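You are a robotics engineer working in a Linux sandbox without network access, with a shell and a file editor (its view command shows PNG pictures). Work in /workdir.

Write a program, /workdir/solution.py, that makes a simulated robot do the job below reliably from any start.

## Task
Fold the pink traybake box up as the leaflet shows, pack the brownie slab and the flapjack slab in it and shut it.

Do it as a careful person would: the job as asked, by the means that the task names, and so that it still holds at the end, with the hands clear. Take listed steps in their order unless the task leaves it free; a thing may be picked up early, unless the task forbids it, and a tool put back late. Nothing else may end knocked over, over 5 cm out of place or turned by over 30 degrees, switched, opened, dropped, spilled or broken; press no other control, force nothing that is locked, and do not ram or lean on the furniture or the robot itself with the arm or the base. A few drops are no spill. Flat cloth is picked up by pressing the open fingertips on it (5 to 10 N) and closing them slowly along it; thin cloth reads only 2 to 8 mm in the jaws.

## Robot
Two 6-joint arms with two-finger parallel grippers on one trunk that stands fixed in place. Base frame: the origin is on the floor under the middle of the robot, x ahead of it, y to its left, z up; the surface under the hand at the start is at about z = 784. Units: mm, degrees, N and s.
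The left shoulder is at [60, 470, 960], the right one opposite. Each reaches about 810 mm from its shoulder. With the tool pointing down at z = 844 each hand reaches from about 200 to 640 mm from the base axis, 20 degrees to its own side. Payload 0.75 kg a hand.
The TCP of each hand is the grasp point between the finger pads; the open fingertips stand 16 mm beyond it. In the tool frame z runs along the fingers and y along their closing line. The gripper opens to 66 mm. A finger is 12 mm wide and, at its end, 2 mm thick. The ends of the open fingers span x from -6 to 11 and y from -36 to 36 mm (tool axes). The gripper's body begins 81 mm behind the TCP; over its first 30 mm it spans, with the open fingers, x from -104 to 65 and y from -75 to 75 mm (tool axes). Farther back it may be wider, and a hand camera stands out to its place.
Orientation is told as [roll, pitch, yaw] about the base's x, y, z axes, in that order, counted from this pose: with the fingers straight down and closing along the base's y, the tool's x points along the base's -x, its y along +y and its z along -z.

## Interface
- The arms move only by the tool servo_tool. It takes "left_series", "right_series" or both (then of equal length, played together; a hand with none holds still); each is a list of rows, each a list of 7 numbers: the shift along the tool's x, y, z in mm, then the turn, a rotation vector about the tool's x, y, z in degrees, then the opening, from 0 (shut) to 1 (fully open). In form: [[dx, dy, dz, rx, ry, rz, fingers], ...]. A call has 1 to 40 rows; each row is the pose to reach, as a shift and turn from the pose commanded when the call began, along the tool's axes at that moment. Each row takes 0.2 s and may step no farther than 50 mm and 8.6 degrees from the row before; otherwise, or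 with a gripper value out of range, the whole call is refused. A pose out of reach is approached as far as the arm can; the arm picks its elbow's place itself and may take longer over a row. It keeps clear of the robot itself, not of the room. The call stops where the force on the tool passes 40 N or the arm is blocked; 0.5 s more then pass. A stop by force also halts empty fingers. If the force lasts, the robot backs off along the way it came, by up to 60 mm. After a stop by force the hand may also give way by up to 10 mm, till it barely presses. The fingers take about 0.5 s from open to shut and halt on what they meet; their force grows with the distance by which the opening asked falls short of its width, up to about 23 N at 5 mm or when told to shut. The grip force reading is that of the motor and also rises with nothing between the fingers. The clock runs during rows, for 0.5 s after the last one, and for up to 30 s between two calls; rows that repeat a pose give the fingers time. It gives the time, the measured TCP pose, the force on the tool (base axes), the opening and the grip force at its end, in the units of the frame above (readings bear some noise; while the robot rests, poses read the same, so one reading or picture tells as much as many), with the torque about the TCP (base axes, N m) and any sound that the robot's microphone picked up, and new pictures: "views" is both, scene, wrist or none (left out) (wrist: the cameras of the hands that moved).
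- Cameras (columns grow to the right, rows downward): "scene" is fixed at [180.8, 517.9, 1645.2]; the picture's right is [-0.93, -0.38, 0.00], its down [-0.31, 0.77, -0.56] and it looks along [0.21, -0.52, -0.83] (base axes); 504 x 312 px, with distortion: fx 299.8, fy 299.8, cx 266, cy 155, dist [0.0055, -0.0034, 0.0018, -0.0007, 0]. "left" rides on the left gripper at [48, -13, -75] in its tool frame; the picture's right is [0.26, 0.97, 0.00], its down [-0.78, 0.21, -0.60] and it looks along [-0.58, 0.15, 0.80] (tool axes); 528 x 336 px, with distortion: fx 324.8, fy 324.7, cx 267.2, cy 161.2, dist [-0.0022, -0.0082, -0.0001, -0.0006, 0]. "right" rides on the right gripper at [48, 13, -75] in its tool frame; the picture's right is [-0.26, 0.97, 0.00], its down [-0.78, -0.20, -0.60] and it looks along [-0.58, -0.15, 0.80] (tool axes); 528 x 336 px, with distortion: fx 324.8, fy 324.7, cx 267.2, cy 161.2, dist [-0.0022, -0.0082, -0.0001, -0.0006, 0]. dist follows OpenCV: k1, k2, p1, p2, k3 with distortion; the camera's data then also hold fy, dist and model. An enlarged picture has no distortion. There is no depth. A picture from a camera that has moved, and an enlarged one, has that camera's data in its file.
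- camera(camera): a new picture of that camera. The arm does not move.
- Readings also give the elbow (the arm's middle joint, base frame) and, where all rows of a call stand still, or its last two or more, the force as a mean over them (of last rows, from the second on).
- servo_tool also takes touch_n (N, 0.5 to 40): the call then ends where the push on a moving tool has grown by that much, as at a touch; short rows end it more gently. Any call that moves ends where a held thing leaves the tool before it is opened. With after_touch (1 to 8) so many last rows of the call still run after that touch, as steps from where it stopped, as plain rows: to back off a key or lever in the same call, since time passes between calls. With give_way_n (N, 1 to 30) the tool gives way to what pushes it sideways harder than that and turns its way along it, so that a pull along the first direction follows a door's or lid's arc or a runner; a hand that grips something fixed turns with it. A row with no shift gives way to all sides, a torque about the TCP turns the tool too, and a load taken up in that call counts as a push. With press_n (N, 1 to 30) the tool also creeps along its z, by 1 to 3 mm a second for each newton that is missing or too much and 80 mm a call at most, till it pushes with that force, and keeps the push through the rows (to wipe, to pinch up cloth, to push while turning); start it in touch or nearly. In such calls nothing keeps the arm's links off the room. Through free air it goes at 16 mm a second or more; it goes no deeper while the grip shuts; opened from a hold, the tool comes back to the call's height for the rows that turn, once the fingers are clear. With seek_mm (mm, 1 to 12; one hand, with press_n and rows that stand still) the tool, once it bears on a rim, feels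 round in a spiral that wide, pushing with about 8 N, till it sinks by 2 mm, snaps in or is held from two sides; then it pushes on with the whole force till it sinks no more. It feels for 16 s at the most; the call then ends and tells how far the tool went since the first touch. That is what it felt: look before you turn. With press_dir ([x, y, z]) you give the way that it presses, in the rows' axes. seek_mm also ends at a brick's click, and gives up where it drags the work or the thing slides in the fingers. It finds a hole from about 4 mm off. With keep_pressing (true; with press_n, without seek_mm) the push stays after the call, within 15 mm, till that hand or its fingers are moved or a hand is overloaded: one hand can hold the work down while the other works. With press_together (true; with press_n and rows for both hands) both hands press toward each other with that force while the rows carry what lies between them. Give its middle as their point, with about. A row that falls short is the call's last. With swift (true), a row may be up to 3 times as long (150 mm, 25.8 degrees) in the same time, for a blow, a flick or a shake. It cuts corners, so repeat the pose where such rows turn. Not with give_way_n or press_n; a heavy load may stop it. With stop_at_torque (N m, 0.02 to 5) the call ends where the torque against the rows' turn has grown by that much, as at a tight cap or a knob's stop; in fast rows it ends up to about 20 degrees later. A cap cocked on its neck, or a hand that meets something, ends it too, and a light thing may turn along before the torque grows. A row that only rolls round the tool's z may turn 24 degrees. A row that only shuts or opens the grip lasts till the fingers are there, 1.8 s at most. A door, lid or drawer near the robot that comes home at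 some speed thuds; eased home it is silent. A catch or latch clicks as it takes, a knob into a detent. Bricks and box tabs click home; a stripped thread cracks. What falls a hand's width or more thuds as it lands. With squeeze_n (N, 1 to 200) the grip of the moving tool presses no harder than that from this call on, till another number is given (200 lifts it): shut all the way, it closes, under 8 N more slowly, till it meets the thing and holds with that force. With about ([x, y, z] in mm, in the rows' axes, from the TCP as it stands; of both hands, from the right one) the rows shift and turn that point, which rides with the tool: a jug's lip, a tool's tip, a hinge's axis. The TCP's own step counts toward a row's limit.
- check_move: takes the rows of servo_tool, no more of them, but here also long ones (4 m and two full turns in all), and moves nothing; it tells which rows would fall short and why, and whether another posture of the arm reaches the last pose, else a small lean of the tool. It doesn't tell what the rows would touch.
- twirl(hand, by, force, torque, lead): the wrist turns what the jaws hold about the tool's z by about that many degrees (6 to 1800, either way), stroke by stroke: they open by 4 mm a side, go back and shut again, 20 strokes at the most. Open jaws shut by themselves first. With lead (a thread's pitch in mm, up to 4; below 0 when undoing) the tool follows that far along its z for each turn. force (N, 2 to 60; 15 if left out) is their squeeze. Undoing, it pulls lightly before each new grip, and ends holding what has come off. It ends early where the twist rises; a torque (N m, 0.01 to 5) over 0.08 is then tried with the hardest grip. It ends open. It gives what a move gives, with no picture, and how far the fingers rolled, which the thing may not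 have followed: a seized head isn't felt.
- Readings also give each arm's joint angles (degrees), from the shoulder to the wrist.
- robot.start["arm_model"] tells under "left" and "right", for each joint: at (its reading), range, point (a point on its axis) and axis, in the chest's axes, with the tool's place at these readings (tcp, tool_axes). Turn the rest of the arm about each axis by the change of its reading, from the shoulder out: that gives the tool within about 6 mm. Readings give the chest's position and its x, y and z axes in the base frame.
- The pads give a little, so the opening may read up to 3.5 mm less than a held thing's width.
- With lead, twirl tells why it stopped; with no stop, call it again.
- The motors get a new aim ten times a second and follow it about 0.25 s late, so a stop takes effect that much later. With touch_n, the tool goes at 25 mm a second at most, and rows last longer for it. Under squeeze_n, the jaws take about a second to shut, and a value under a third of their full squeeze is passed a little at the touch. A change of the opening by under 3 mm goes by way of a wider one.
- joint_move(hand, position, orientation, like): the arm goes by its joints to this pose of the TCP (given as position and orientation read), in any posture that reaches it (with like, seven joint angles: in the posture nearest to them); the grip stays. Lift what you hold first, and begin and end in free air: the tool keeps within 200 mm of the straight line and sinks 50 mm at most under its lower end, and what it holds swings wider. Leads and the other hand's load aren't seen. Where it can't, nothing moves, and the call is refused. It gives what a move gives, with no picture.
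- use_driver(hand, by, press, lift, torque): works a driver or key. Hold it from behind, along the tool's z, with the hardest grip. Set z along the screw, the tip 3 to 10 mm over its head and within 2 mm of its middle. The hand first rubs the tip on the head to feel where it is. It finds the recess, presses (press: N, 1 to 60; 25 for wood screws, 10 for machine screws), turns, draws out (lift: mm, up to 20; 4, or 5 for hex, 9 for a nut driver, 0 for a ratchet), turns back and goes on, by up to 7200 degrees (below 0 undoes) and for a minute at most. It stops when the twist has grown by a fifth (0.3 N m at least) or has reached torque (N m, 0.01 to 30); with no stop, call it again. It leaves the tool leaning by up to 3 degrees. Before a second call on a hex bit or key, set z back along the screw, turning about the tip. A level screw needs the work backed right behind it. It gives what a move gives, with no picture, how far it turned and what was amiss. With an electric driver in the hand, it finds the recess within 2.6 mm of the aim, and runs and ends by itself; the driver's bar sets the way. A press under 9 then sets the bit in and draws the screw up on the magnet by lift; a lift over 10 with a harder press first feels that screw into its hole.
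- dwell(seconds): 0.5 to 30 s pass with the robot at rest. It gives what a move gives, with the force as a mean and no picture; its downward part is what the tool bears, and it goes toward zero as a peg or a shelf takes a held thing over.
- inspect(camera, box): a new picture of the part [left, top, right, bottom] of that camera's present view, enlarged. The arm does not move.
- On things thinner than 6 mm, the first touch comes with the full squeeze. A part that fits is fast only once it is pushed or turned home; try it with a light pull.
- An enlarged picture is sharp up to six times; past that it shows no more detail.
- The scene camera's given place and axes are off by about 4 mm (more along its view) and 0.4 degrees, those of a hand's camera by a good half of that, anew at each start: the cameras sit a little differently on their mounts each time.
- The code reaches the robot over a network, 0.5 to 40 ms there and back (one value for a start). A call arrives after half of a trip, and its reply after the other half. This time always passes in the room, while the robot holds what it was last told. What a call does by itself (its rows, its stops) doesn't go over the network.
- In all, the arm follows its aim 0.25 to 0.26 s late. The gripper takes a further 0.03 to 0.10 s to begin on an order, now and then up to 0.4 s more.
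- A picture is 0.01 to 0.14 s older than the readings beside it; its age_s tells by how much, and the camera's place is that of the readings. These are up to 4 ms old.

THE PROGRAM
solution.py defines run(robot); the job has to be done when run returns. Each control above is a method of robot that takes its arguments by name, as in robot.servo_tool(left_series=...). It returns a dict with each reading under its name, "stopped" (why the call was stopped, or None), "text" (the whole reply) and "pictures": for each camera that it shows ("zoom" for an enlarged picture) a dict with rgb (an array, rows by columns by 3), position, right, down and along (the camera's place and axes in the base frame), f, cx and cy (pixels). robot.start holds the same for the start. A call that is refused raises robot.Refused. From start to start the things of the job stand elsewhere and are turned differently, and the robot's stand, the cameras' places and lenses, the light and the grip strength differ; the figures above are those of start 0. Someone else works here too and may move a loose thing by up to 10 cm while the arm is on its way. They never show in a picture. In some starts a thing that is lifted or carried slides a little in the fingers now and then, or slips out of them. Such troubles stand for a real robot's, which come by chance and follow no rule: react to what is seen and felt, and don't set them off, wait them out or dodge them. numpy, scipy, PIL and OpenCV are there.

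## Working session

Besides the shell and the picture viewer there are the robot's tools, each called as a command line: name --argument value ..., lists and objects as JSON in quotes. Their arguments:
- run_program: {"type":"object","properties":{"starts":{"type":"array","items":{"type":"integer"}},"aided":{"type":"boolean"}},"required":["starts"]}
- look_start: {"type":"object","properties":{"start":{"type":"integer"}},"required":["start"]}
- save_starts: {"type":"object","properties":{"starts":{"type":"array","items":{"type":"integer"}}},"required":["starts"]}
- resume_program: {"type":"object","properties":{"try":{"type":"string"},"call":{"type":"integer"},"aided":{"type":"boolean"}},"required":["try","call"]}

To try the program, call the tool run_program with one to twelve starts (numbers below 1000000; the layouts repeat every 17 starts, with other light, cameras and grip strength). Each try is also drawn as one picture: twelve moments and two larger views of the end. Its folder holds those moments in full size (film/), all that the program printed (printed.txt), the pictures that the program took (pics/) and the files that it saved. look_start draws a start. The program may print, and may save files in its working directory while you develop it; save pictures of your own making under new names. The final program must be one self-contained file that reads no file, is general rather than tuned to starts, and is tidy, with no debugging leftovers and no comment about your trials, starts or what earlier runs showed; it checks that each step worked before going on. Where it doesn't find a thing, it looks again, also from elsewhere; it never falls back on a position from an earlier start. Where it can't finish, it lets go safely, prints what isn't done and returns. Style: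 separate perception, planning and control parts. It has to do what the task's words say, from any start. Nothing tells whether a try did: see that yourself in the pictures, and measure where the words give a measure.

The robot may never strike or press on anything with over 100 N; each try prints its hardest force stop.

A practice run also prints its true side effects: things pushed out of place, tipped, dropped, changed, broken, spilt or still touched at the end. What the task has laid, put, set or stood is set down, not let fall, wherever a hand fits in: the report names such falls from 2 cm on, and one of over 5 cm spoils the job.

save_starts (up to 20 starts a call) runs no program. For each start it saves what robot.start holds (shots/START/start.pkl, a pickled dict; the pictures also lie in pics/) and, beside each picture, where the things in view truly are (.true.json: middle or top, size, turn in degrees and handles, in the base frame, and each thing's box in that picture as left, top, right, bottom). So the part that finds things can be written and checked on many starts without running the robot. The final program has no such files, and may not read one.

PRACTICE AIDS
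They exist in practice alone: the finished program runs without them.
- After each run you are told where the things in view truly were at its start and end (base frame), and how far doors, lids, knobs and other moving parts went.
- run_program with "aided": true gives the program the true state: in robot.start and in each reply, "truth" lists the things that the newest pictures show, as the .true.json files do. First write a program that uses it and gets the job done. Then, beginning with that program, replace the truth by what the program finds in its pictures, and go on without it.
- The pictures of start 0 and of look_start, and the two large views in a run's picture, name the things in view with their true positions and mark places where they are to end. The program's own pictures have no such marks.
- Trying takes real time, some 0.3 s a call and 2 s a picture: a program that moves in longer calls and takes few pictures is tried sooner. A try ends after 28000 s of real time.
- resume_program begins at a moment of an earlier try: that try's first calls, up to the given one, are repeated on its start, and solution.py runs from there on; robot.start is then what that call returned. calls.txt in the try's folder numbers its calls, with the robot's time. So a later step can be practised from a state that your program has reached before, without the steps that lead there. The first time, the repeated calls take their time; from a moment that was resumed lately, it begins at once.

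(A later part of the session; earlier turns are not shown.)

```bash
cd /workdir && cat src/c_planning.py
```

```text
# =============================================================================
# Planning
# =============================================================================

class Pose(namedtuple("Pose", "p R gap force", defaults=(OPEN, np.zeros(3)))):
    """Where the fingertips' midpoint is, the tool's axes, the opening, and the force that the hand is to exert."""

    def placed(self, frame):
        return Pose(frame.out(self.p), frame.R @ self.R, self.gap, frame.R @ self.force)

    def shifted(self, x=0.0, y=0.0, z=0.0):
        return self._replace(p=self.p + (x, y, z))

    def at_height(self, z):
        return self.shifted(z=z - self.p[2])

    def opened(self, gap):
        return self._replace(gap=gap)

    def pressing(self, newtons):
        return self._replace(force=-newtons * EZ)

    def toward(self, other, t):
        return Pose(self.p + t * (other.p - self.p), self.R @ turn(t * turn_of(self.R.T @ other.R)),
                    self.gap + t * (other.gap - self.gap), self.force + t * (other.force - self.force))


def facing(camera, lean_x=0.0, lean_y=0.0):
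    """Tool axes with the hand's camera at this bearing and the wrist leaning toward +x and +y by these angles."""
    return turn([-lean_y, lean_x, 0]) @ about_z(camera - 180) @ DOWN


def parked(hand):
    return Pose(vec(340, -430 * MIRROR[hand], TABLE_Z + 220), facing(180))


def within_reach(hand, pose, length=588):
    """A pose in the base frame, leaned toward the shoulder by as much as the arm's length needs."""
    R, axis = pose.R, unit(np.cross(pose.R[:, 2], pose.p - SHOULDER[hand]))
    for lean in range(1, 60):
        if np.linalg.norm(pose.p - (WRIST_TO_TCP + TIP[2]) * R[:, 2] - SHOULDER[hand]) < length:
            break
        R = turn(axis * lean) @ pose.R
    return pose._replace(R=R)


def ease(hand, pose):
    """The least margin, in mm or degrees, that a pose in the base frame leaves to the arm's limits and the stand."""
    tool = Frame(pose.p - pose.R @ TIP, pose.R)
    q = joints_for(hand, tool)
    palm = np.vstack([solid.points for solid in PALM]) @ pose.R.T + pose.p
    return min(595 - np.linalg.norm(tool.out(-WRIST_TO_TCP * EZ) - SHOULDER[hand]), q[4] - 12, 120 - q[4],
               135 - abs(q[3]), 160 - abs(q[5]), palm[:, 2].min() - TABLE_Z - 20,
               np.maximum(palm[:, 0] - STAND_FRONT, palm[:, 2] - STAND_TOP).min() - 10)


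def finger_at(point, R, side, gap=OPEN):
    """The pose with the tip of one finger at a point."""
    return Pose(point - side * gap / 2 * R[:, 1], R, gap)


def resting_on(point, R, gap=0.0):
    """The pose with the fingertips over a point and their lowest corner at its height."""
    corners = np.vstack(hand_corners(gap)[:2]) @ R.T
    return Pose(vec(*point) - corners[:, 2].min() * EZ, R, gap)


def against(name, angles, spot, R, gap, sides, push=0.0):
    """The pose in which the given fingers bear on the outside of a panel, their tips at or behind a spot of it."""
    frame = panel_frames(angles)[name]
    normal = frame.R[:, 2]
    pose = finger_at(frame.out([*spot, 0]), R, np.mean(sides), gap)
    ends = np.vstack([(FINGER.points[:4] + gap / 2 * EY) * (1, side, 1) for side in sides])
    pose = pose.shifted(*(-normal * frame.into(ends @ R.T + pose.p)[:, 2].max()))
    rim = frame.out(lifted(rim_points(PANELS[name].outline, 2.0), 0))
    back = np.arange(0, 40, 0.25)
    local = (rim - pose.p + back[:, None, None] * normal) @ R
    clear = np.min([finger_distance(local, gap, side) for side in sides], (0, 2)) >= 0
    return pose.shifted(*(-normal * back[np.argmax(clear)]))._replace(force=push * normal)


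def spot_on(name, along, out):
    """The point of a flat panel at a place along its crease and a distance out from it."""
    panel = PANELS[name]
    return (panel.hinge + panel.outward * out + np.abs(np.cross(panel.outward, EZ)) * along)[:2]


def above(pose, height):
    """The pose raised or lowered till the hand's lowest corner is at a height."""
    return pose.at_height(height - (np.vstack(hand_corners(pose.gap)) @ pose.R[2]).min())


def clear_height(angles, y_from, y_to):
    """How high a hand has to be to pass over the box, and the slabs, between two places."""
    corners = box_corners(angles)
    near = np.abs(corners[:, 1] - (y_from + y_to) / 2) < abs(y_to - y_from) / 2 + 110
    return corners[near, 2].max(initial=40) + 24


def vantage(y, height=150):
    """From here a hand's camera looks across the box."""
    return Pose(vec(-100, y, height), facing(180, 4))


def viewpoints(model, blank, count, used):
    """Poses, as unlike each other and the used joint angles as may be, from which a hand sees corners of the blank."""
    hand, poses = model.hand, []
    corners = blank.out([(sx * x, y, 0) for sx in (1, -1) for x, y in ((85, -140), (95, 140), (75, 270))])
    for camera, lean_x, lean_y in product(range(0, 360, 45), (-22, 0, 25), (-5, 20, 45)):
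        R = facing(camera, lean_x, -MIRROR[hand] * lean_y)
        for corner, distance in product(corners, (200, 270)):
            pose = Pose(corner - R @ model.mount.out(distance * EZ), R)
            solid = np.vstack(hand_corners(OPEN)) @ R.T + pose.p
            in_free_air = solid[:, 2].min() > TABLE_Z + 75 and solid[:, 0].max() < 540 and pose.p[1] < 450
            off_the_robot = (np.linalg.norm((solid - SHOULDER[hand])[:, :2], axis=1).min() > 160
                             and MIRROR[hand] * (parked(OTHER[hand]).p[1] - pose.p[1]) > 240)
            if in_free_air and off_the_robot and ease(hand, pose) > 12:
                poses.append(pose)
    scale = vec(20, 20, 25, 45, 25, 70)
    joints = np.array([model.readings_for(pose) for pose in poses]).reshape(-1, 6) / scale
    taken, chosen = [q / scale for q in used], []
    for _ in range(min(count, len(poses))):
        chosen.append(np.argmax(np.linalg.norm(joints[:, None] - taken, axis=2).min(1)))
        taken.append(joints[chosen[-1]])
    return [poses[i] for i in sorted(chosen, key=lambda i: joints[i, 5])]


# ---- holding and moving the box ---------------------------------------------

HOLD_BASE = resting_on((0, -50, CARD), facing(-90, -4, -42))
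HOLD_FRONT_WALL = {side: resting_on((-55 * sx, -130, CARD), facing(180, 0, -40)) for side, sx in SIDES.items()}
HOLD_TRAY = resting_on((0, 27, CARD), facing(135, 0, 8))
HOLD_BACK_WALL = resting_on((0, 104, CARD), facing(135, 0, 20))
HOLD_LID = resting_on((0, 147, CARD), facing(180, -8, -23))
WALL_GRIP = Pose(vec(-4, -73, 34), facing(180, -20), 0.0)


def glide(start, goal, count):
    """Level frames that lead from one to another."""
    return [Frame(start.p + t * (goal.p - start.p), about_z(start.yaw + t * wrap(goal.yaw - start.yaw)))
            for t in np.linspace(0, 1, count)]


def drag_path(hand, spot, frames):
    """Poses in the base frame that keep the shut fingertips on a spot of the box as it is dragged."""
    R = facing(135, 0, 8) if hand == "left" else facing(200, -15, -30)
    points = [frame.out((*spot, CARD)) for frame in frames]
    return [resting_on(point, within_reach(hand, Pose(point, R), 575).R) for point in points]


def off_place(frame, goal):
    """How far the box is from where the hands work best; up to 1 is good."""
    return np.abs(np.r_[(frame.p - goal.p)[:2] / (10, 14), wrap(frame.yaw - goal.yaw) / 4]).max()


def work_place(y_range, front, slabs):
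    """The place nearest to the right arm at which the box, reaching `front` mm that way, keeps clear of the slabs."""
    x = 397
    corners = np.vstack([slab.out(SLAB_CORNERS) for slab in slabs] + [np.zeros((0, 3))])
    in_the_way = np.abs(corners[:, 0] - x) < 105
    return Frame.on_table(x, np.clip(corners[in_the_way, 1].max(initial=-1e3) + front + 8, *y_range), 0)


# ---- folding ----------------------------------------------------------------

# Where a panel's free edge is taken: along its crease and out from it, and the bearing of the hand's camera.
EDGES = {"near side": (0, 59.2, 90), "far side": (0, 59.2, 90), "inner wall": (-12, 55.6, 180), "lid": (0, 143.1, 180),
         "near wing": (224, 51.3, 90), "far wing": (224, 51.3, 90), "flap": (0, 49.6, 180)}
Stroke = namedtuple("Stroke", "entry path back")


class Pinch:
    """Lifts a flat panel: one fingertip stands just inside the crease, the other grips the free edge, the hand rolls."""

    START_ROLL = -2.5  # sets the outer fingertip a card's thickness lower than the inner one

    def __init__(self, name):
        along, width, camera = EDGES[name]
        self.outward = PANELS[name].outward
        self.upright = facing(camera)
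        self.inner_side = -np.sign(self.upright[:, 1] @ self.outward)
        self.foot = vec(*spot_on(name, along, (width - OPEN) / 2), CARD)
        self.end_roll = 32 if name == "inner wall" else 27

    def pose(self, roll=START_ROLL, gap=OPEN):
        R = turn(np.cross(self.outward, EZ) * roll) @ self.upright
        return finger_at(self.foot + self.outward * (OPEN - gap) / 2, R, self.inner_side, gap)

    def closing(self):
        """A slow roll takes the load off the outer fingertip, so that it slides up to the edge before it lifts."""
        return [self.pose(roll).opened(35) for roll in np.r_[[self.START_ROLL] * 3, np.linspace(self.START_ROLL, 0, 10)]]

    def rolling(self, gap):
        return [self.pose(roll, gap).opened(35) for roll in np.linspace(2, self.end_roll, 10)]


def blend(*stages, step=10.0):
    """Sets of crease angles that lead through the given ones in small steps."""
    out = [stages[0]]
    for goal in stages[1:]:
        start = out[-1]
        count = int(np.ceil(max(abs(goal[name] - start[name]) for name in goal) / step))
        out += [{**start, **{name: start[name] + (goal[name] - start[name]) * i / count for name in goal}}
                for i in range(1, count + 1)]
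    return out


def scoop(name, angles, stages, leans, push, free_at, aside=0.0):
    """One finger slips under a raised free edge, carries the panel through stages of crease angles and comes back."""
    along, width, camera = EDGES[name]
    outward = PANELS[name].outward
    axes = [facing(camera, *lean) for lean in np.linspace(*leans, len(stages))]
    side = np.sign(axes[0][:, 1] @ outward)
    slopes = [slope(name, stage) for stage in stages]
    path = [against(name, stage, spot_on(name, along + aside, width - 11), R, OPEN, [side], force)
            for stage, R, force in zip(stages, axes, np.broadcast_to(push, len(stages)))]
    first = np.clip(np.searchsorted(slopes, slope(name, angles) + 4), 1, len(path) - 3)
    edge = panel_frames(angles)[name].out([*spot_on(name, along + aside, width), 0])
    low = vec(edge[0], edge[1], max(2.5, 0.42 * edge[2], edge[2] - 14))
    return Stroke([finger_at(low + outward * reach, axes[first - 1], side) for reach in (11, -4)], path[first:],
                  path[np.searchsorted(slopes, free_at):][::-1])


def side_fold(name, angles, to):
    sx = PANELS[name].outward[0]
    stages = blend({name: 12}, {name: 132}, {name: to})
    push = np.interp([stage[name] for stage in stages], (132, 145), (4, 12))
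    return scoop(name, angles, stages, [(20 * sx, 10 + 4 * sx)] * 2, push, 70, aside=54)


def side_nudge(name):
    """One finger sets a side wall upright that the folding of its ears has tipped outward."""
    path = [against(name, {name: angle}, spot_on(name, 0, 46), facing(90, 0, 10), 50.0, [PANELS[name].outward[0]], push)
            for angle, push in ((66, 0), (84, 1), (94, 2))]
    return Stroke(path[:1], path[1:], path[:1])


def ear_nudge(name):
    """The shut fingertips set a back ear square again, so that the back wall can rise behind it."""
    wall, sx = PANELS[name].parent, np.sign(PANELS[name].outline[0, 0])
    path = [against(name, {wall: 90, name: angle}, spot_on(name, 104 * sx, 44), facing(180, 0, 32), 0.0, [1, -1], push)
            for angle, push in ((50, 0), (80, 0.5), (99, 1))]
    return Stroke(path[:1], path[1:], path[:1])


def ear_fold(name, angles, to):
    """One finger's inner face turns an ear in. It bears low on the ear, so that the side wall doesn't tip instead."""
    wall = PANELS[name].parent
    sx, sy = np.sign(PANELS[name].outline[0])
    start = min(angles[name], 75)
    stages = blend({wall: angles[wall], name: start - 14}, {name: max(start + 8, 10), wall: 85}, {name: to, wall: 89}, step=12)
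    camera = 180 - 90 * sx * sy
    side = np.sign(facing(camera)[0, 1] * sx)
    path = []
    for stage in stages:
        R = facing(camera + sx * sy * np.interp(stage[name], (0, 40, 140), (0, 40, 96)), 6 * sx, 9)
        path.append(against(name, stage, spot_on(name, 99 * sx, 46), R, 56.0, [side], 1.5 * (stage[name] > start)))
    return Stroke(path[:1], path[1:], [pose for pose, stage in zip(path, stages) if stage[name] > 60][::-1])


def front_raise(angles):
    stages = blend(*(dict(zip(FRONT, stage)) for stage in ((0, 0, 12), (24, 9, 24), (88, 12, 24))), step=8)
    entry, path, back = scoop("inner wall", angles, stages, ((-3, -26), (-14, -50)), 2.0, 85)
    return Stroke(entry, path, back + [back[-1].shifted(y=-35, z=-8)])


def front_roll(angles):
    """One finger turns the inner wall over and down; the other comes down outside the front wall and keeps it upright."""
    def spot(name, wall, fold):
        frame = panel_frames(dict(zip(FRONT, (wall, fold / 2, fold / 2))))[name]
        return frame.out([*spot_on(name, -8, 42), 0]), frame.R[:, 2]

    raised, folded = angles["front wall"], angles["wall top"] + angles["inner wall"]
    if folded < 50:
        path = [finger_at(spot("inner wall", *stage)[0], facing(180, -10, -36), 1, 50.0)
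                for stage in np.linspace((raised, folded), (82, max(folded, 34)), 4)]
        path.insert(0, path[0].shifted(*(-25 * spot("inner wall", raised, folded)[1])))
    else:  # it has sprung open again, so the front wall has to be set upright first
        path = [finger_at(spot("front wall", wall, 0)[0], facing(180, -10, -50), -1)
                for wall in np.linspace(raised - 8, 88, 4)]
    for fold, wall, lean in ((52, 87, 36), (70, 88, 34), (90, 88, 28), (110, 88, 18), (130, 89, 8), (148, 90, -1)):
        if fold >= min(folded, 130):
            tip, inward = spot("inner wall", wall, fold)
            R = facing(180, np.interp(fold, (70, 148), (-10, -20)), -lean)
            gap = min((tip[1] + 77.9 + 40 * cos(wall)) / cos(lean), OPEN)
            path.append(finger_at(tip, R, 1, gap).pressing(-3 * inward[2]))
    return path


def wall_squeeze(lean, gap=0.0):
    """The jaws press the inner wall to the front wall; as they lean toward the lid, they draw its tabs down."""
    return Pose(vec(-8, -72.5 + gap / 4.5, 20), facing(180, -20, lean), gap)


WALL_PRESS = Pose(vec(0, -61, 62.5), facing(180, -6, -55), 0.0)  # the back of a finger lies across the wall top


def wing_fold(name, angles, to):
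    sx = PANELS[name].outward[0]
    return scoop(name, angles, blend({name: 10}, {name: to}), ((20 * sx, 4), (32 * sx, 17)), 4.0, 75, aside=10)


def flap_fold(name, angles, to):
    return scoop(name, angles, blend({name: 10}, {name: to}), [(0, 26)] * 2, 4.0, 45)


def flap_lift(angles):
    """The jaws hold the standing flap and lift the lid by it."""
    path = []
    for stage in blend(angles, dict(zip(BACK, (30, 16, 50))), step=6):
        spot = panel_frames(stage)["flap"].out([*spot_on("flap", 0, 24), CARD / 2])
        path.append(Pose(spot, facing(180, 0, 90 - slope("flap", stage)), 0.0))
    return path


def back_raise(angles):
    stages = blend(*(dict(zip(BACK, stage)) for stage in ((0, 8), (18, 24), (88, 26))), step=7)
    entry, path, back = scoop("lid", angles, stages, [(-4, 48)] * 2, 1.3, 62)
    return Stroke([entry[0].shifted(y=36), entry[1].shifted(y=-4)], path, back + [back[-1].shifted(y=80, z=10)])


# ---- packing ----------------------------------------------------------------

BERTH = {"brownie": Frame(vec(-27.5, 3, CARD), np.eye(3)), "flapjack": Frame(vec(26.5, 3, CARD), np.eye(3))}
Carry = namedtuple("Carry", "margin frames grip")


def slab_carry(slab, place, leans=(18, 24, 30), rolls=(0, -4, 4)):
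    """The easiest way to carry a slab level: its margin, the frames that it goes through, and the hand's pose in them."""
    ways = []
    for flip in (0, 180):
        frames = glide(slab.times(Frame(np.zeros(3), about_z(flip))), place, 12)
        for camera, lean, roll in product((90, -90), leans, rolls):
            grip = resting_on((0, 2, 5), facing(camera, roll, -lean), SLAB[0])
            margin = min(ease("right", grip.shifted(z=z).placed(frame)) for frame in frames for z in (10, 60))
            merit = min(margin, 12) - abs(lean) / 30 - abs(roll) / 2 - abs(wrap(place.yaw - frames[0].yaw)) / 180
            ways.append((merit + 2 * (camera * lean > 0), Carry(margin, frames, grip)))
    return max(ways, key=lambda way: way[0])[1]


def slab_fetch(slab, box, others):
    """The way to bring a slab that is hard to reach to a nearer place, clear of the box and the other slabs."""
    places = [Frame.on_table(*(slab.p + about_z(way)[:, 0] * length)[:2], slab.yaw)
              for way, length in product(range(0, 360, 15), (35, 70))]

    def cost(place):
        rim = place.out(lifted(rim_points(SLAB_CORNERS[:, :2], 10), 0))
        crowded = [np.abs(box.into(rim)[:, :2]) < 112] + [np.abs(other.into(rim)[:, :2]) < (43, 65) for other in others]
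        return np.linalg.norm(place.p[:2] - (440, -170)) + 1000 * np.all(crowded, 2).any()

    return slab_carry(slab, min(places, key=cost), (-48, -36, -24, 0, 24, 36, 48), (0, -5, 5, -10, 10))


def sighting(grip):
    """The pose over a slab from which the hand's camera has it in view."""
    ray = grip.R @ (-0.2, 0, 1)
    return grip.opened(OPEN).shifted(z=26).shifted(*(55 * ray / ray[2]))


def slab_way(start, place, box):
    """Frames that lift a slab and take it to above a place: just over the other slab, and over the walls near the box."""
    frames = glide(start, place, 12)
    heights = [80 if np.abs(box.into(frame.p)[:2]).max() < 160 else 28 for frame in frames]
    return [Frame(vec(*frame.p[:2], TABLE_Z + max(heights[i:i + 2])), frame.R) for i, frame in enumerate(frames)]


def in_tray(box, slab):
    return bool(np.abs(box.into(slab.p)[:2]).max() < 70)


def in_berth(name, slab):
    """Whether a slab, given in the box's frame, lies in its half of the tray, clear of where wings and flap come down."""
    corners = slab.out(SLAB_CORNERS) * (np.sign(BERTH[name].p[0]), 1, 1)
    return bool(np.all((corners[:, :2] > (-3, -59)) & (corners[:, :2] < (70, 70))))


# ---- shutting ---------------------------------------------------------------

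def lid_hold(lid, back=90.0, brace=0.0):
    """The upper finger bears on the lid; once that is well over, the lower one stands behind the back wall."""
    frame = panel_frames({"back wall": back, "lid": lid})["lid"]
    tip = frame.out([*spot_on("lid", 0, 59), 0])
    lean = min(np.interp(back + lid, (50, 110, 150), (65, 52, 36)), np.degrees(np.arccos(np.clip((79 - tip[1]) / OPEN, 0, 1))))
    return finger_at(tip, facing(180, -4, lean), -1)._replace(
        force=np.interp(back + lid, (55, 110), (0, 3.6)) * frame.R[:, 2] - brace * EY)


def front_brace(push=0.0):
    return Pose(vec(0, -79.5, 50), facing(180, -6, -55), 0.0, push * EY)


def flap_tuck(lid, flap, push):
    """The shut fingertips bear on the flap, pushing toward the lid's crease so that the flap turns and not the lid."""
    angles = {"back wall": 90, "lid": lid, "flap": flap}
    pose = against("flap", angles, spot_on("flap", 0, 29), front_brace().R, 0.0, [1, -1])
    return pose._replace(force=push * unit(panel_frames(angles)["lid"].out(PANELS["lid"].hinge) - pose.p))
```

```bash
cd /workdir && cat src/d_control.py
```

```text
# =============================================================================
# Control
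# =============================================================================

class Trouble(Exception):
    """A try at a step didn't work."""


class Failure(Exception):
    """A step didn't work in any of its tries."""


def tool_frame(reading, hand):
    roll, pitch, yaw = reading[f"{hand}_orientation"]
    return Frame(vec(*reading[f"{hand}_position"]), about_z(yaw) @ about_y(pitch) @ turn(roll * EX) @ DOWN)


def roll_pitch_yaw(R):
    M = R @ DOWN
    return bearing(vec(M[2, 2], np.hypot(M[0, 0], M[1, 0]), M[0, 0]), vec(M[2, 1], -M[2, 0], M[1, 0])).tolist()


class Arm:
    """Turns wanted poses into commands that allow for the soft joints' sag, friction and give."""

    FRICTION = vec(0.11, 0.0, 0.42, 0.19, 0.2, 0.24)  # degrees by which a moving joint trails
    LOADED_FRICTION = vec(0, 0.78, 0, 0, 0, 0)  # and more of that for each degree of sag
    GIVE = vec(0.75, 0.216, 0.252, 0.73, 1.0, 5.0)  # degrees per N m
    SAG = np.array([[0, 0, 0, 0], [1, 0.45, 0.15, 0], [0, 0.5, 0.05, 0], [0, 0, 0.48, -0.07], [0, 0, 0.35, -0.04],
                    [0, 0, 0, -0.15]])

    def __init__(self, hand, reading):
        self.hand, self.model = hand, ArmModel(hand)
        self.read(reading)
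        self.restart(self.width)

    def read(self, reading):
        joints = np.delete(reading[f"{self.hand}_joint angles"], 2)
        from_tool = joints_for(self.hand, tool_frame(reading, self.hand))
        self.joints = (joints + from_tool) / 2 if np.abs(joints - from_tool).max() < 0.5 else joints
        self.width = reading[f"{self.hand}_grip_width"]

    def restart(self, gap, commanded=None):
        """Carries on from where the arm is. After a stop the commanded frame isn't known exactly."""
        self.exact = commanded is not None
        self.commanded = commanded or chain(self.hand, self.joints - self.sag(chain(self.hand, self.joints))).tool
        self.aim, self.trim, self.way = self.joints, np.zeros(6), np.zeros(6)
        self.pose = Pose(*self.tips, min(gap, OPEN))

    def sag(self, links):
        return np.sum(gravity_levers(links) * self.SAG, 1)

    @property
    def tips(self):
        return self.model.tips(self.joints)

    def command(self, pose, moving=True):
        """The tool frame to ask for next, so that the hand gets to a pose."""
        aim = self.model.readings_for(pose)
        links = chain(self.hand, aim)
        torque = np.cross(links.axes, (pose.p - links.points) / 1000) @ pose.force
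        sag, give = self.sag(links), self.GIVE * torque
        aim = aim + give
        self.way = np.clip(self.way + (aim - self.aim) / 0.05, -1, 1) * moving
        self.aim, self.pose = aim, pose
        return chain(self.hand, aim - sag + (self.FRICTION + self.LOADED_FRICTION * np.abs(sag - give)) * self.way + self.trim).tool


class Rig:
    """Moves both arms along paths of true poses in the base frame."""

    MAX_ROWS, MAX_SHIFT, MAX_TURN = 40, 48.0, 8.3

    def __init__(self, robot):
        self.robot, self.reply, self.carrying, self.clicks = robot, robot.start, False, 0
        self.arms = {hand: Arm(hand, robot.start) for hand in HANDS}

    def call(self, control, **arguments):
        try:
            self.reply = getattr(self.robot, control)(**arguments)
        except self.robot.Refused as refusal:
            self._break_off(str(refusal))
        self.clicks += str(self.reply.get("heard", "")).count("click")
        for arm in self.arms.values():
            arm.read(self.reply)

    def _break_off(self, reason):
        for arm in self.arms.values():
            arm.restart(arm.pose.gap if self.carrying else arm.width)
        raise Trouble(reason)

    def move(self, left=None, right=None, step=30.0, spin=6.5, **options):
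        """Runs the hands through their poses together, by `step` mm and `spin` degrees a row at most."""
        paths = {hand: [self.arms[hand].pose] + path for hand, path in zip(HANDS, (left, right)) if path}
        poses = {hand: [] for hand in paths}
        for i in range(1, max(map(len, paths.values()))):
            legs = {hand: (path[min(i, len(path)) - 1], path[min(i, len(path) - 1)]) for hand, path in paths.items()}
            count = int(np.ceil(max(max(np.linalg.norm(b.p - a.p) / step, np.linalg.norm(turn_of(a.R.T @ b.R)) / spin,
                                        np.linalg.norm(b.force - a.force) / 7, abs(b.gap - a.gap) / 34, 1)
                                    for a, b in legs.values())))
            for hand, (a, b) in legs.items():
                poses[hand] += [a.toward(b, k / count) for k in range(1, count + 1)]
        for hand, path in poses.items():
            if not all(reachable(self.arms[hand].model, pose) for pose in path):
                raise Trouble(f"the {hand} hand can't reach that far")
        commands = {}
        for hand, path in poses.items():
            arm = self.arms[hand]
            commands[hand] = [Pose(*arm.command(pose), pose.gap) for pose in path + path[-1:]]
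            commands[hand].append(Pose(*arm.command(path[-1], moving=False), path[-1].gap))
        self._send(commands, options)

    def _within_limits(self, commands):
        """Splits the steps that are longer than a row may be."""
        out = {hand: [Pose(*self.arms[hand].commanded, path[0].gap)] for hand, path in commands.items()}
        for row in zip(*commands.values()):
            legs = [(path[-1], goal) for path, goal in zip(out.values(), row)]
            count = int(np.ceil(max(max(np.linalg.norm(b.p - a.p) / self.MAX_SHIFT,
                                        np.linalg.norm(turn_of(a.R.T @ b.R)) / self.MAX_TURN, 1) for a, b in legs)))
            for path, (a, b) in zip(out.values(), legs):
                path += [a.toward(b, k / count) for k in range(1, count + 1)]
        return {hand: path[1:] for hand, path in out.items()}

    def _send(self, commands, options):
        while any(commands.values()):
            commands, series = self._within_limits(commands), {}
            for hand, path in commands.items():
                start = self.arms[hand].commanded
                series[hand] = np.array([[*start.into(pose.p), *turn_of(start.R.T @ pose.R),
                                          np.clip(pose.gap / OPEN, 0, 1)] for pose in path[:self.MAX_ROWS]])
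            small_turn = np.all([np.linalg.norm(rows[:, 3:6], axis=1) < 45 for rows in series.values()], 0)
            count = len(small_turn) if small_turn.all() else int(np.argmin(small_turn))
            self.call("servo_tool", **{f"{hand}_series": rows[:count].tolist() for hand, rows in series.items()}, **options)
            stop = self.reply["stopped"] or ("a pose was out of reach" if "out of reach" in self.reply["text"] else "")
            if "left the tool" in stop and not self.carrying:
                commands = self._after_stop(commands, int(re.search(r"\d+", stop).group()))
            elif stop:
                self._break_off(stop)
            else:
                for hand, path in commands.items():
                    self.arms[hand].commanded = Frame(*path[count - 1][:2])
                    del path[:count]

    def _after_stop(self, commands, row):
        """What both hands still have to do when a panel, leaving a finger, has stopped a call and slackened them."""
        rest = {hand: path[row:] or path[-1:] for hand, path in commands.items()}
        count = max(map(len, rest.values()))
        for hand, arm in self.arms.items():
            rest.setdefault(hand, [Pose(*arm.commanded, arm.pose.gap)] * count)
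            goal = arm.pose, arm.aim
            arm.restart(arm.width)
            arm.pose, arm.aim = goal
        return rest

    def swing(self, **goals):
        """Takes hands through free air to far poses, turning each joint evenly."""
        for hand in goals:
            if not self.arms[hand].exact:
                self.jump(hand, self.arms[hand].pose)
            self.arms[hand].trim = np.zeros(6)
        goals = {hand: within_reach(hand, goal) for hand, goal in goals.items()}
        ends = {hand: (self.arms[hand].model.readings_for(self.arms[hand].pose),
                       self.arms[hand].model.readings_for(goal)) for hand, goal in goals.items()}
        count = int(max(np.abs((b - a) / (4, 4, 6, 7, 7, 7)).max() for a, b in ends.values())) + 1
        paths = {}
        for hand, (a, b) in ends.items():
            start, goal = self.arms[hand].pose, goals[hand]
            paths[hand] = [within_reach(hand, Pose(start.p + t * (goal.p - start.p), self.arms[hand].model.tips(a + t * (b - a)).R, goal.gap))
                           for t in np.arange(1, count + 1) / count]
        self.move(**paths, step=42, spin=8)

    def jump(self, hand, pose):
        """A joint move through free air, after which the commanded pose is known exactly."""
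        arm = self.arms[hand]
        tool = arm.command(pose.opened(arm.pose.gap), moving=False)
        self.call("joint_move", hand=hand, position=tool.p.tolist(), orientation=roll_pitch_yaw(tool.R),
                  like=np.insert(joints_for(hand, tool), 2, 0).tolist())
        arm.restart(arm.pose.gap, tool)

    def settle(self, *hands):
        """Takes out what the hands, in free air, still miss their poses by."""
        for hand in hands:
            arm = self.arms[hand]
            miss = arm.aim - arm.joints
            arm.trim, arm.aim = arm.trim + miss, arm.joints
        self.move(**{hand: [self.arms[hand].pose] for hand in hands})

    def grasp(self, hand, gap, squeeze):
        """Closes the jaws, at rest and with little force, and waits till they stand still."""
        arm = self.arms[hand]
        self.move(**{hand: [arm.pose.opened(gap)] * 3}, squeeze_n=squeeze)
        for _ in range(6):
            before = arm.width
            self.wait(0.6)
            if abs(arm.width - before) < 0.3:
                break

    def release(self, hand, by):
        """Opens the jaws, at rest, by so much more than what they hold; only then is their full force allowed again."""
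        arm = self.arms[hand]
        arm.pose, self.carrying = arm.pose.opened(min(arm.width + by, OPEN)), False
        for options in ({}, {"squeeze_n": 200}):
            self._send({hand: [Pose(*arm.commanded, arm.pose.gap)]}, options)

    def wait(self, seconds):
        self.call("dwell", seconds=seconds)


class Eyes:
    """Takes pictures, each with its camera's true frame as far as that is known."""

    def __init__(self, rig):
        self.rig = rig
        self.cameras = {name: Camera(data, given_frame(data)) for name, data in rig.robot.start["pictures"].items()}
        self.given_scene_frame = self.cameras["scene"].frame

    def scene(self, points):
        """The scene camera's picture, enlarged as far as it still shows the given points."""
        camera = self.cameras["scene"]
        pixels = np.clip(camera.project(points), 0, camera.size)
        size = camera.size * np.clip(((np.ptp(pixels, axis=0) + 16) / camera.size).max(), 0.17, 0.98)
        corner = np.clip((pixels.min(0) + pixels.max(0) - size) / 2, 0, camera.size - size)
        reply = self.rig.robot.inspect(camera="scene", box=[int(value) for value in (*corner, *(corner + size))])
        return Picture(reply["pictures"]["zoom"], camera.frame, (1.5, 0.05))

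    def hand(self, hand, doubt=(1.2, 0.25)):
        arm = self.rig.arms[hand]
        return Picture(self.rig.robot.camera(camera=hand)["pictures"][hand], arm.model.camera(arm.joints), doubt)

    def all_showing(self, box):
        corners = box.frame.out(box_corners(box.angles))
        pictures = [self.scene(corners)]
        for hand, arm in self.rig.arms.items():
            camera = self.cameras[hand]
            camera.frame = arm.model.camera(arm.joints)
            pixels = camera.project(visible_rims(box, camera).points)
            free = camera.size * (1, 1 if arm.width > 20 else 0.4)
            if np.all((pixels > 0) & (pixels < free), 1).sum() > 25:
                pictures.append(self.hand(hand))
        return pictures
```

```bash
cd /workdir && sed -n 1,330p src/e_job.py
```

```text
class Worker:
    """Looks at the box, and moves the hands about it in its frame."""

    HOLD = 18.0  # force with which a hand holds the box down

    def __init__(self, robot):
        self.rig = Rig(robot)
        self.eyes = Eyes(self.rig)
        self.frame, self.angles = Frame.on_table(0, 0, 0), dict.fromkeys(CREASES, 0.0)
        self.found, self.fixed = False, {}

    def ensure(self, goal, done, act, enough=None, tries=3):
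        """Acts till a goal is reached. After the last try, `enough` tells whether the job can go on all the same."""
        for attempt in range(tries):
            if done():
                return
            try:
                act(attempt)
            except Trouble as trouble:
                print(f"Trouble while trying to {goal}: {trouble}")
                self.back_off()
                if self.found:
                    self.look_again([name for name in CREASES if name in goal or abs(self.angles[name]) > 5])
        if not (enough or done)():
            raise Failure(f"couldn't {goal}")

    # ---- looking ----

    def sees(self, *changed):
        """Tries to find where the box is now, and how far the creases that have been worked on are folded."""
        box = Box(self.frame, self.angles)
        result = follow(box, self.eyes.all_showing(box), [name for name in changed if name not in self.fixed])
        if result:
            self.frame, self.angles = result.box.frame, {**result.box.angles, **self.fixed}
        return bool(result)

    def look(self, *changed):
        if not self.sees(*changed):
            raise Trouble("the box doesn't look as it should")

    def look_again(self, changed):
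        for y in (40, 150, -50):
            self.hover("left", vantage(y, 250))
            if self.sees(*changed):
                return
        raise Failure("lost sight of the box")

    def look_around(self, find):
        """What `find` makes of the scene camera's picture or, failing that, of pictures taken from elsewhere."""
        table = table_grid(100.0)[1:-1, 1:-1].reshape(-1, 3)
        found = find(self.eyes.scene(table))
        for x, y in product((300, 440), (-170, -40, -300, 90)):
            if found:
                break
            self.make_way("right", self.frame.into((x, y, 0))[1])
            self.hover("right", Pose(vec(x, y, TABLE_Z + 230), facing(180, 14)).placed(self.frame.inverse()))
            found = find(self.eyes.hand("right")) or find(self.eyes.scene(table))
        return found

    # ---- moving ----

    def pose(self, hand):
        return self.rig.arms[hand].pose.placed(self.frame.inverse())

    def move(self, hand, *path, **options):
        self.rig.move(**{hand: [pose.placed(self.frame) for pose in path]}, **options)

    def move_both(self, left, right, **options):
        self.rig.move(*[[pose.placed(self.frame) for pose in path] for path in (left, right)], **options)

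    def rise(self, hand, y_to=None):
        """Takes a hand straight up, high enough to pass over the box."""
        if self.rig.arms[hand].width > self.pose(hand).gap + 3:
            self.rig.release(hand, 20)
        pose = self.pose(hand).pressing(0)
        clear = above(pose, clear_height(self.angles, pose.p[1], pose.p[1] if y_to is None else y_to))
        if clear.p[2] > pose.p[2] + 3:
            clear = within_reach(hand, clear.placed(self.frame)).placed(self.frame.inverse())
            self.move(hand, pose, pose.toward(clear, 0.1), clear)

    def hover(self, hand, pose):
        """Takes a hand over the box to a pose, or to right above it if it is low."""
        self.rise(hand, pose.p[1])
        clear = above(pose, clear_height(self.angles, self.pose(hand).p[1], pose.p[1]))
        self.rig.swing(**{hand: pose.at_height(max(pose.p[2], clear.p[2])).placed(self.frame)})

    def approach(self, hand, pose):
        """Hovers over a pose, and makes sure that the box is still where it was."""
        self.hover(hand, pose)
        before = self.frame
        self.look()
        if off_place(self.frame, before) > 1.5:
            raise Trouble("the box has been moved")

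    def make_way(self, hand, y):
        """Takes the other hand aside if it is near where this one is to go."""
        if (self.pose(OTHER[hand]).p[1] - y) * MIRROR[hand] < 150:
            self.hover(OTHER[hand], vantage(y + 170 * MIRROR[hand]))

    def park(self, *hands):
        for hand in hands:
            if np.linalg.norm(self.rig.arms[hand].pose.p - parked(hand).p) > 30:
                self.hover(hand, parked(hand).placed(self.frame.inverse()))

    def back_off(self):
        """Lets go, draws both hands back along their fingers and parks them."""
        for hand, step in product(HANDS, (self.draw_back, self.park)):
            try:
                step(hand)
            except Trouble as trouble:
                print(f"Trouble while taking the {hand} hand away: {trouble}")

    def draw_back(self, hand):
        if self.pose(hand).p[2] < 200:
            self.rig.release(hand, 12)
            pose = self.rig.arms[hand].pose.pressing(0).shifted(z=4)
            self.rig.move(**{hand: [pose, within_reach(hand, pose.shifted(*(-50 * pose.R[:, 2])))]})

    def holds(self, hand, pose):
        now = self.pose(hand)
        return now.force[2] < -3 and np.linalg.norm(now.p - pose.p) < 15

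    def hold(self, hand, pose, force=HOLD):
        """Holds the box down with shut fingertips."""
        if not self.holds(hand, pose):
            self.make_way(hand, pose.p[1])
            self.approach(hand, pose.opened(OPEN))
            shut = self.pose(hand).opened(0)
            self.move(hand, shut, shut, shut, pose.shifted(z=14), pose.shifted(z=5), pose, pose.pressing(force))

    def grip_wall(self):
        """The right hand holds the box by its locked front wall."""
        if not self.holds("right", WALL_GRIP):
            self.make_way("right", WALL_GRIP.p[1] + 40)
            self.approach("right", WALL_GRIP.opened(30))
            self.move("right", WALL_GRIP.opened(30).at_height(70), WALL_GRIP.opened(30))
            self.move("right", WALL_GRIP, WALL_GRIP, WALL_GRIP.pressing(5))
            if not 5 < self.rig.arms["right"].width < 14:
                raise Trouble("the front wall isn't in the jaws")

    def stroke(self, hand, stroke, seconds):
        """Folds a panel, holds it so for the crease to set, and lets it come back."""
        self.hover(hand, stroke.entry[0])
        if len(stroke.entry) > 1:
            self.move(hand, stroke.entry[0].shifted(z=22), stroke.entry[0].shifted(z=10))
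            self.rig.settle(hand)
            self.move(hand, *stroke.entry, *stroke.path[:2], step=4)
            self.move(hand, *stroke.path[2:], step=15)
        else:
            self.move(hand, *stroke.entry, *stroke.path, step=15)
        self.rig.wait(seconds)
        self.move(hand, *stroke.back)


class Job(Worker):
    """The steps of the job, each with its check."""

    DRAG = 12.0  # force with which fingertips bear on the box to drag it
    GENTLE = 3.5  # squeeze that holds a slab without denting it

    def __init__(self, robot):
        super().__init__(robot)
        self.views, self.blanks, self.slabs = [], [], {}
        self.place = None

    @property
    def locked(self):
        return "inner wall" in self.fixed

    # ---- finding the blank, and calibrating on it ----

    def survey(self):
        for hand in HANDS:
            self.rig.jump(hand, parked(hand))
        self.ensure("calibrate the arms", lambda: self.agreeing_views() >= 5, self.study_blank)
        picture = self.eyes.scene(table_grid(100.0)[1:-1, 1:6].reshape(-1, 3))
        self.slabs = {name: slab for name in SLABS if (slab := find_slab(picture, name))}

    def square_up(self):
        self.bring_to(work_place((185, 215), 201, self.slabs.values()))
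        self.ensure("calibrate the arms", lambda: self.agreeing_views() >= 11, self.study_blank)

    def agreeing_views(self):
        return min(sum(view.hand == hand for view in self.views) for hand in HANDS)

    def find_blank(self):
        blank = self.look_around(lambda picture: find_blank([picture]))
        if not blank:
            raise Failure("couldn't find the flat box")
        self.frame, self.found = blank.frame, True
        return Box(self.frame, dict.fromkeys(CREASES, 0.0))

    def study_blank(self, _):
        """Both hands view the blank from several sides. That calibrates the arms, and then the scene camera."""
        self.park(*HANDS)
        blank, views = self.find_blank(), list(self.views)
        for hand, arm in self.rig.arms.items():
            self.park(OTHER[hand])
            used = [arm.joints] + [view.joints for view in views if view.hand == hand]
            for pose in viewpoints(arm.model, blank.frame, 8, used):
                with suppress(Trouble):
                    self.rig.swing(**{hand: pose})
                    views.append(View(hand, arm.joints, self.eyes.hand(hand, (10, 3)), len(self.blanks)))
        self.park(*HANDS)
        if off_place(self.find_blank().frame, blank.frame) > 0.4:
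            raise Trouble("the box has been moved")
        models = {hand: arm.model for hand, arm in self.rig.arms.items()}
        models, self.blanks, self.views = calibrate(views, self.blanks + [blank], models)
        for hand, arm in self.rig.arms.items():
            arm.model = models[hand]
            arm.restart(arm.pose.gap)
        self.frame = self.blanks[-1].frame
        picture = self.eyes.scene(self.frame.out(box_corners({})))
        picture.frame, picture.doubt = self.eyes.given_scene_frame, (6, 0.4)
        if locate_camera(picture, self.blanks[-1], 36) is not None:
            self.eyes.cameras["scene"].frame = picture.frame

    # ---- moving the box to where both hands reach it ----

    def bring_to(self, place, slack=1.0):
        self.place = place
        self.ensure("bring the box within reach", lambda: off_place(self.frame, place) < slack, self.drag,
                    enough=lambda: off_place(self.frame, place) < 3, tries=3)

    def keep_in_place(self):
        self.bring_to(self.place, 2.2)

    def drag(self, _):
        if self.locked and ease("right", WALL_GRIP.placed(self.frame)) > 3:
            self.grip_wall()
            paths = {"right": [self.pose("right").placed(frame) for frame in glide(self.frame, self.place, 6)]}
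        else:
            spots = {"left": (0, 170), "right": (0, -120)}
            if self.angles["front wall"] > 15 or drag_path("right", spots["right"], [self.frame])[0].R[2, 2] > -cos(56):
                spots = {"left": (0, 170 if self.locked else 20)}
                self.park("right")
            for hand, spot in spots.items():
                self.hold(hand, drag_path(hand, spot, [self.frame])[0].placed(self.frame.inverse()), self.DRAG)
            frames = glide(self.frame, self.place, 6)
            paths = {hand: [pose.pressing(self.DRAG) for pose in drag_path(hand, self.pose(hand).p[:2], frames)] for hand in spots}
        for hand, path in paths.items():
            pull = TABLE_FRICTION * -path[0].force[2] * units(path[-1].p - path[0].p)
            paths[hand] = [pose._replace(force=pose.force + pull) for pose in path] + path[-1:]
        self.rig.move(**paths, step=12, spin=3)
        self.frame = self.place
        self.look()

    # ---- folding ----

    def pinch(self, name, attempt):
        """Starts the crease of a flat panel, so that its edge stays off the table."""
        plan, press = Pinch(name), (22, 19, 24)[attempt]
        down = plan.pose()
        self.keep_in_place()
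        self.park("right")
        self.approach("left", down)
        self.move("left", down.shifted(z=18), down.shifted(z=10))
        self.rig.settle("left")
        self.move("left", down.shifted(z=3), down, *[down.pressing(press * t) for t in (0.5, 0.7, 0.85, 1)], step=5)
        self.move("left", *[pose.pressing(press) for pose in plan.closing()], squeeze_n=9)
        self.move("left", *[pose.pressing(press) for pose in plan.rolling(self.rig.arms["left"].width)])
        self.rig.wait(3)
        loose = self.pose("left").opened(min(self.rig.arms["left"].width + 6, OPEN))
        self.move("left", loose.pressing(press - 6), loose.pressing(0))
        self.move("left", *[loose.pressing(0).shifted(z=z) for z in (4, 16)], down.shifted(z=70), squeeze_n=200)
        self.angles[name] = 11.0
        self.look(name)

    def start_crease(self, name):
        self.ensure(f"lift the {name} off the table", lambda: slope(name, self.angles) > 4.5,
                    lambda attempt: self.pinch(name, attempt), enough=lambda: True)

    def fold(self, name, plan, hold, to, seconds, good):
        """Folds a panel so far beyond its place that it springs back to there."""
        def act(attempt):
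            if name in EDGES:
                self.start_crease(name)
            self.keep_in_place()
            self.hold("right", hold)
            self.stroke("left", plan(name, self.angles, to + 4 * attempt), seconds + 4 * attempt)
            self.angles[name] = rest_angle(to - 6)
            self.check_crease(name)

        self.ensure(f"fold the {name}", lambda: self.angles[name] > good, act, enough=lambda: self.angles[name] > good - 12)

    def check_crease(self, name):
        if name in EDGES:
            ears = [ear for ear in CREASES if PANELS[ear].parent == name]
            self.angles.update(dict.fromkeys(ears, -17.0))  # overfolding a side bends its ears back
            self.rise("left")
            self.look(name, *ears)
        else:
            self.hover("left", vantage(0.7 * PANELS[name].hinge[1] + 20))
            self.look(PANELS[name].parent, name)

    def start_creases(self):
        for name in ("near side", "far side", "inner wall"):
            self.start_crease(name)

    def fold_sides(self):
        for side in SIDES:
            self.fold(f"{side} side", side_fold, HOLD_BASE, 151, 12, good=86)

    def fold_ears(self):
        for side in ("far", "near"):
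            self.fold(f"{side} back ear", ear_fold, HOLD_BASE, 162, 9, good=83)
        for side in SIDES:
            self.fold(f"{side} front ear", ear_fold, HOLD_FRONT_WALL[side], 160, 8, good=76)

    def right_sides(self):
        names = ("far side", "near side")

        def act(_):
            self.keep_in_place()
            self.hold("right", HOLD_FRONT_WALL["far"])
            for name in names:
                self.stroke("left", side_nudge(name), 0.5)
                self.angles[name] = 89.0
            self.hover("left", vantage(0))
            self.look(*names)

        self.angles.update({name: min(self.angles[name], 85) for name in names})
        self.ensure("set the sides upright", lambda: min(map(self.angles.get, names)) > 86, act,
                    enough=lambda: min(map(self.angles.get, names)) > 78, tries=2)

    def raise_front(self):
        def act(_):
            self.start_crease("inner wall")
```

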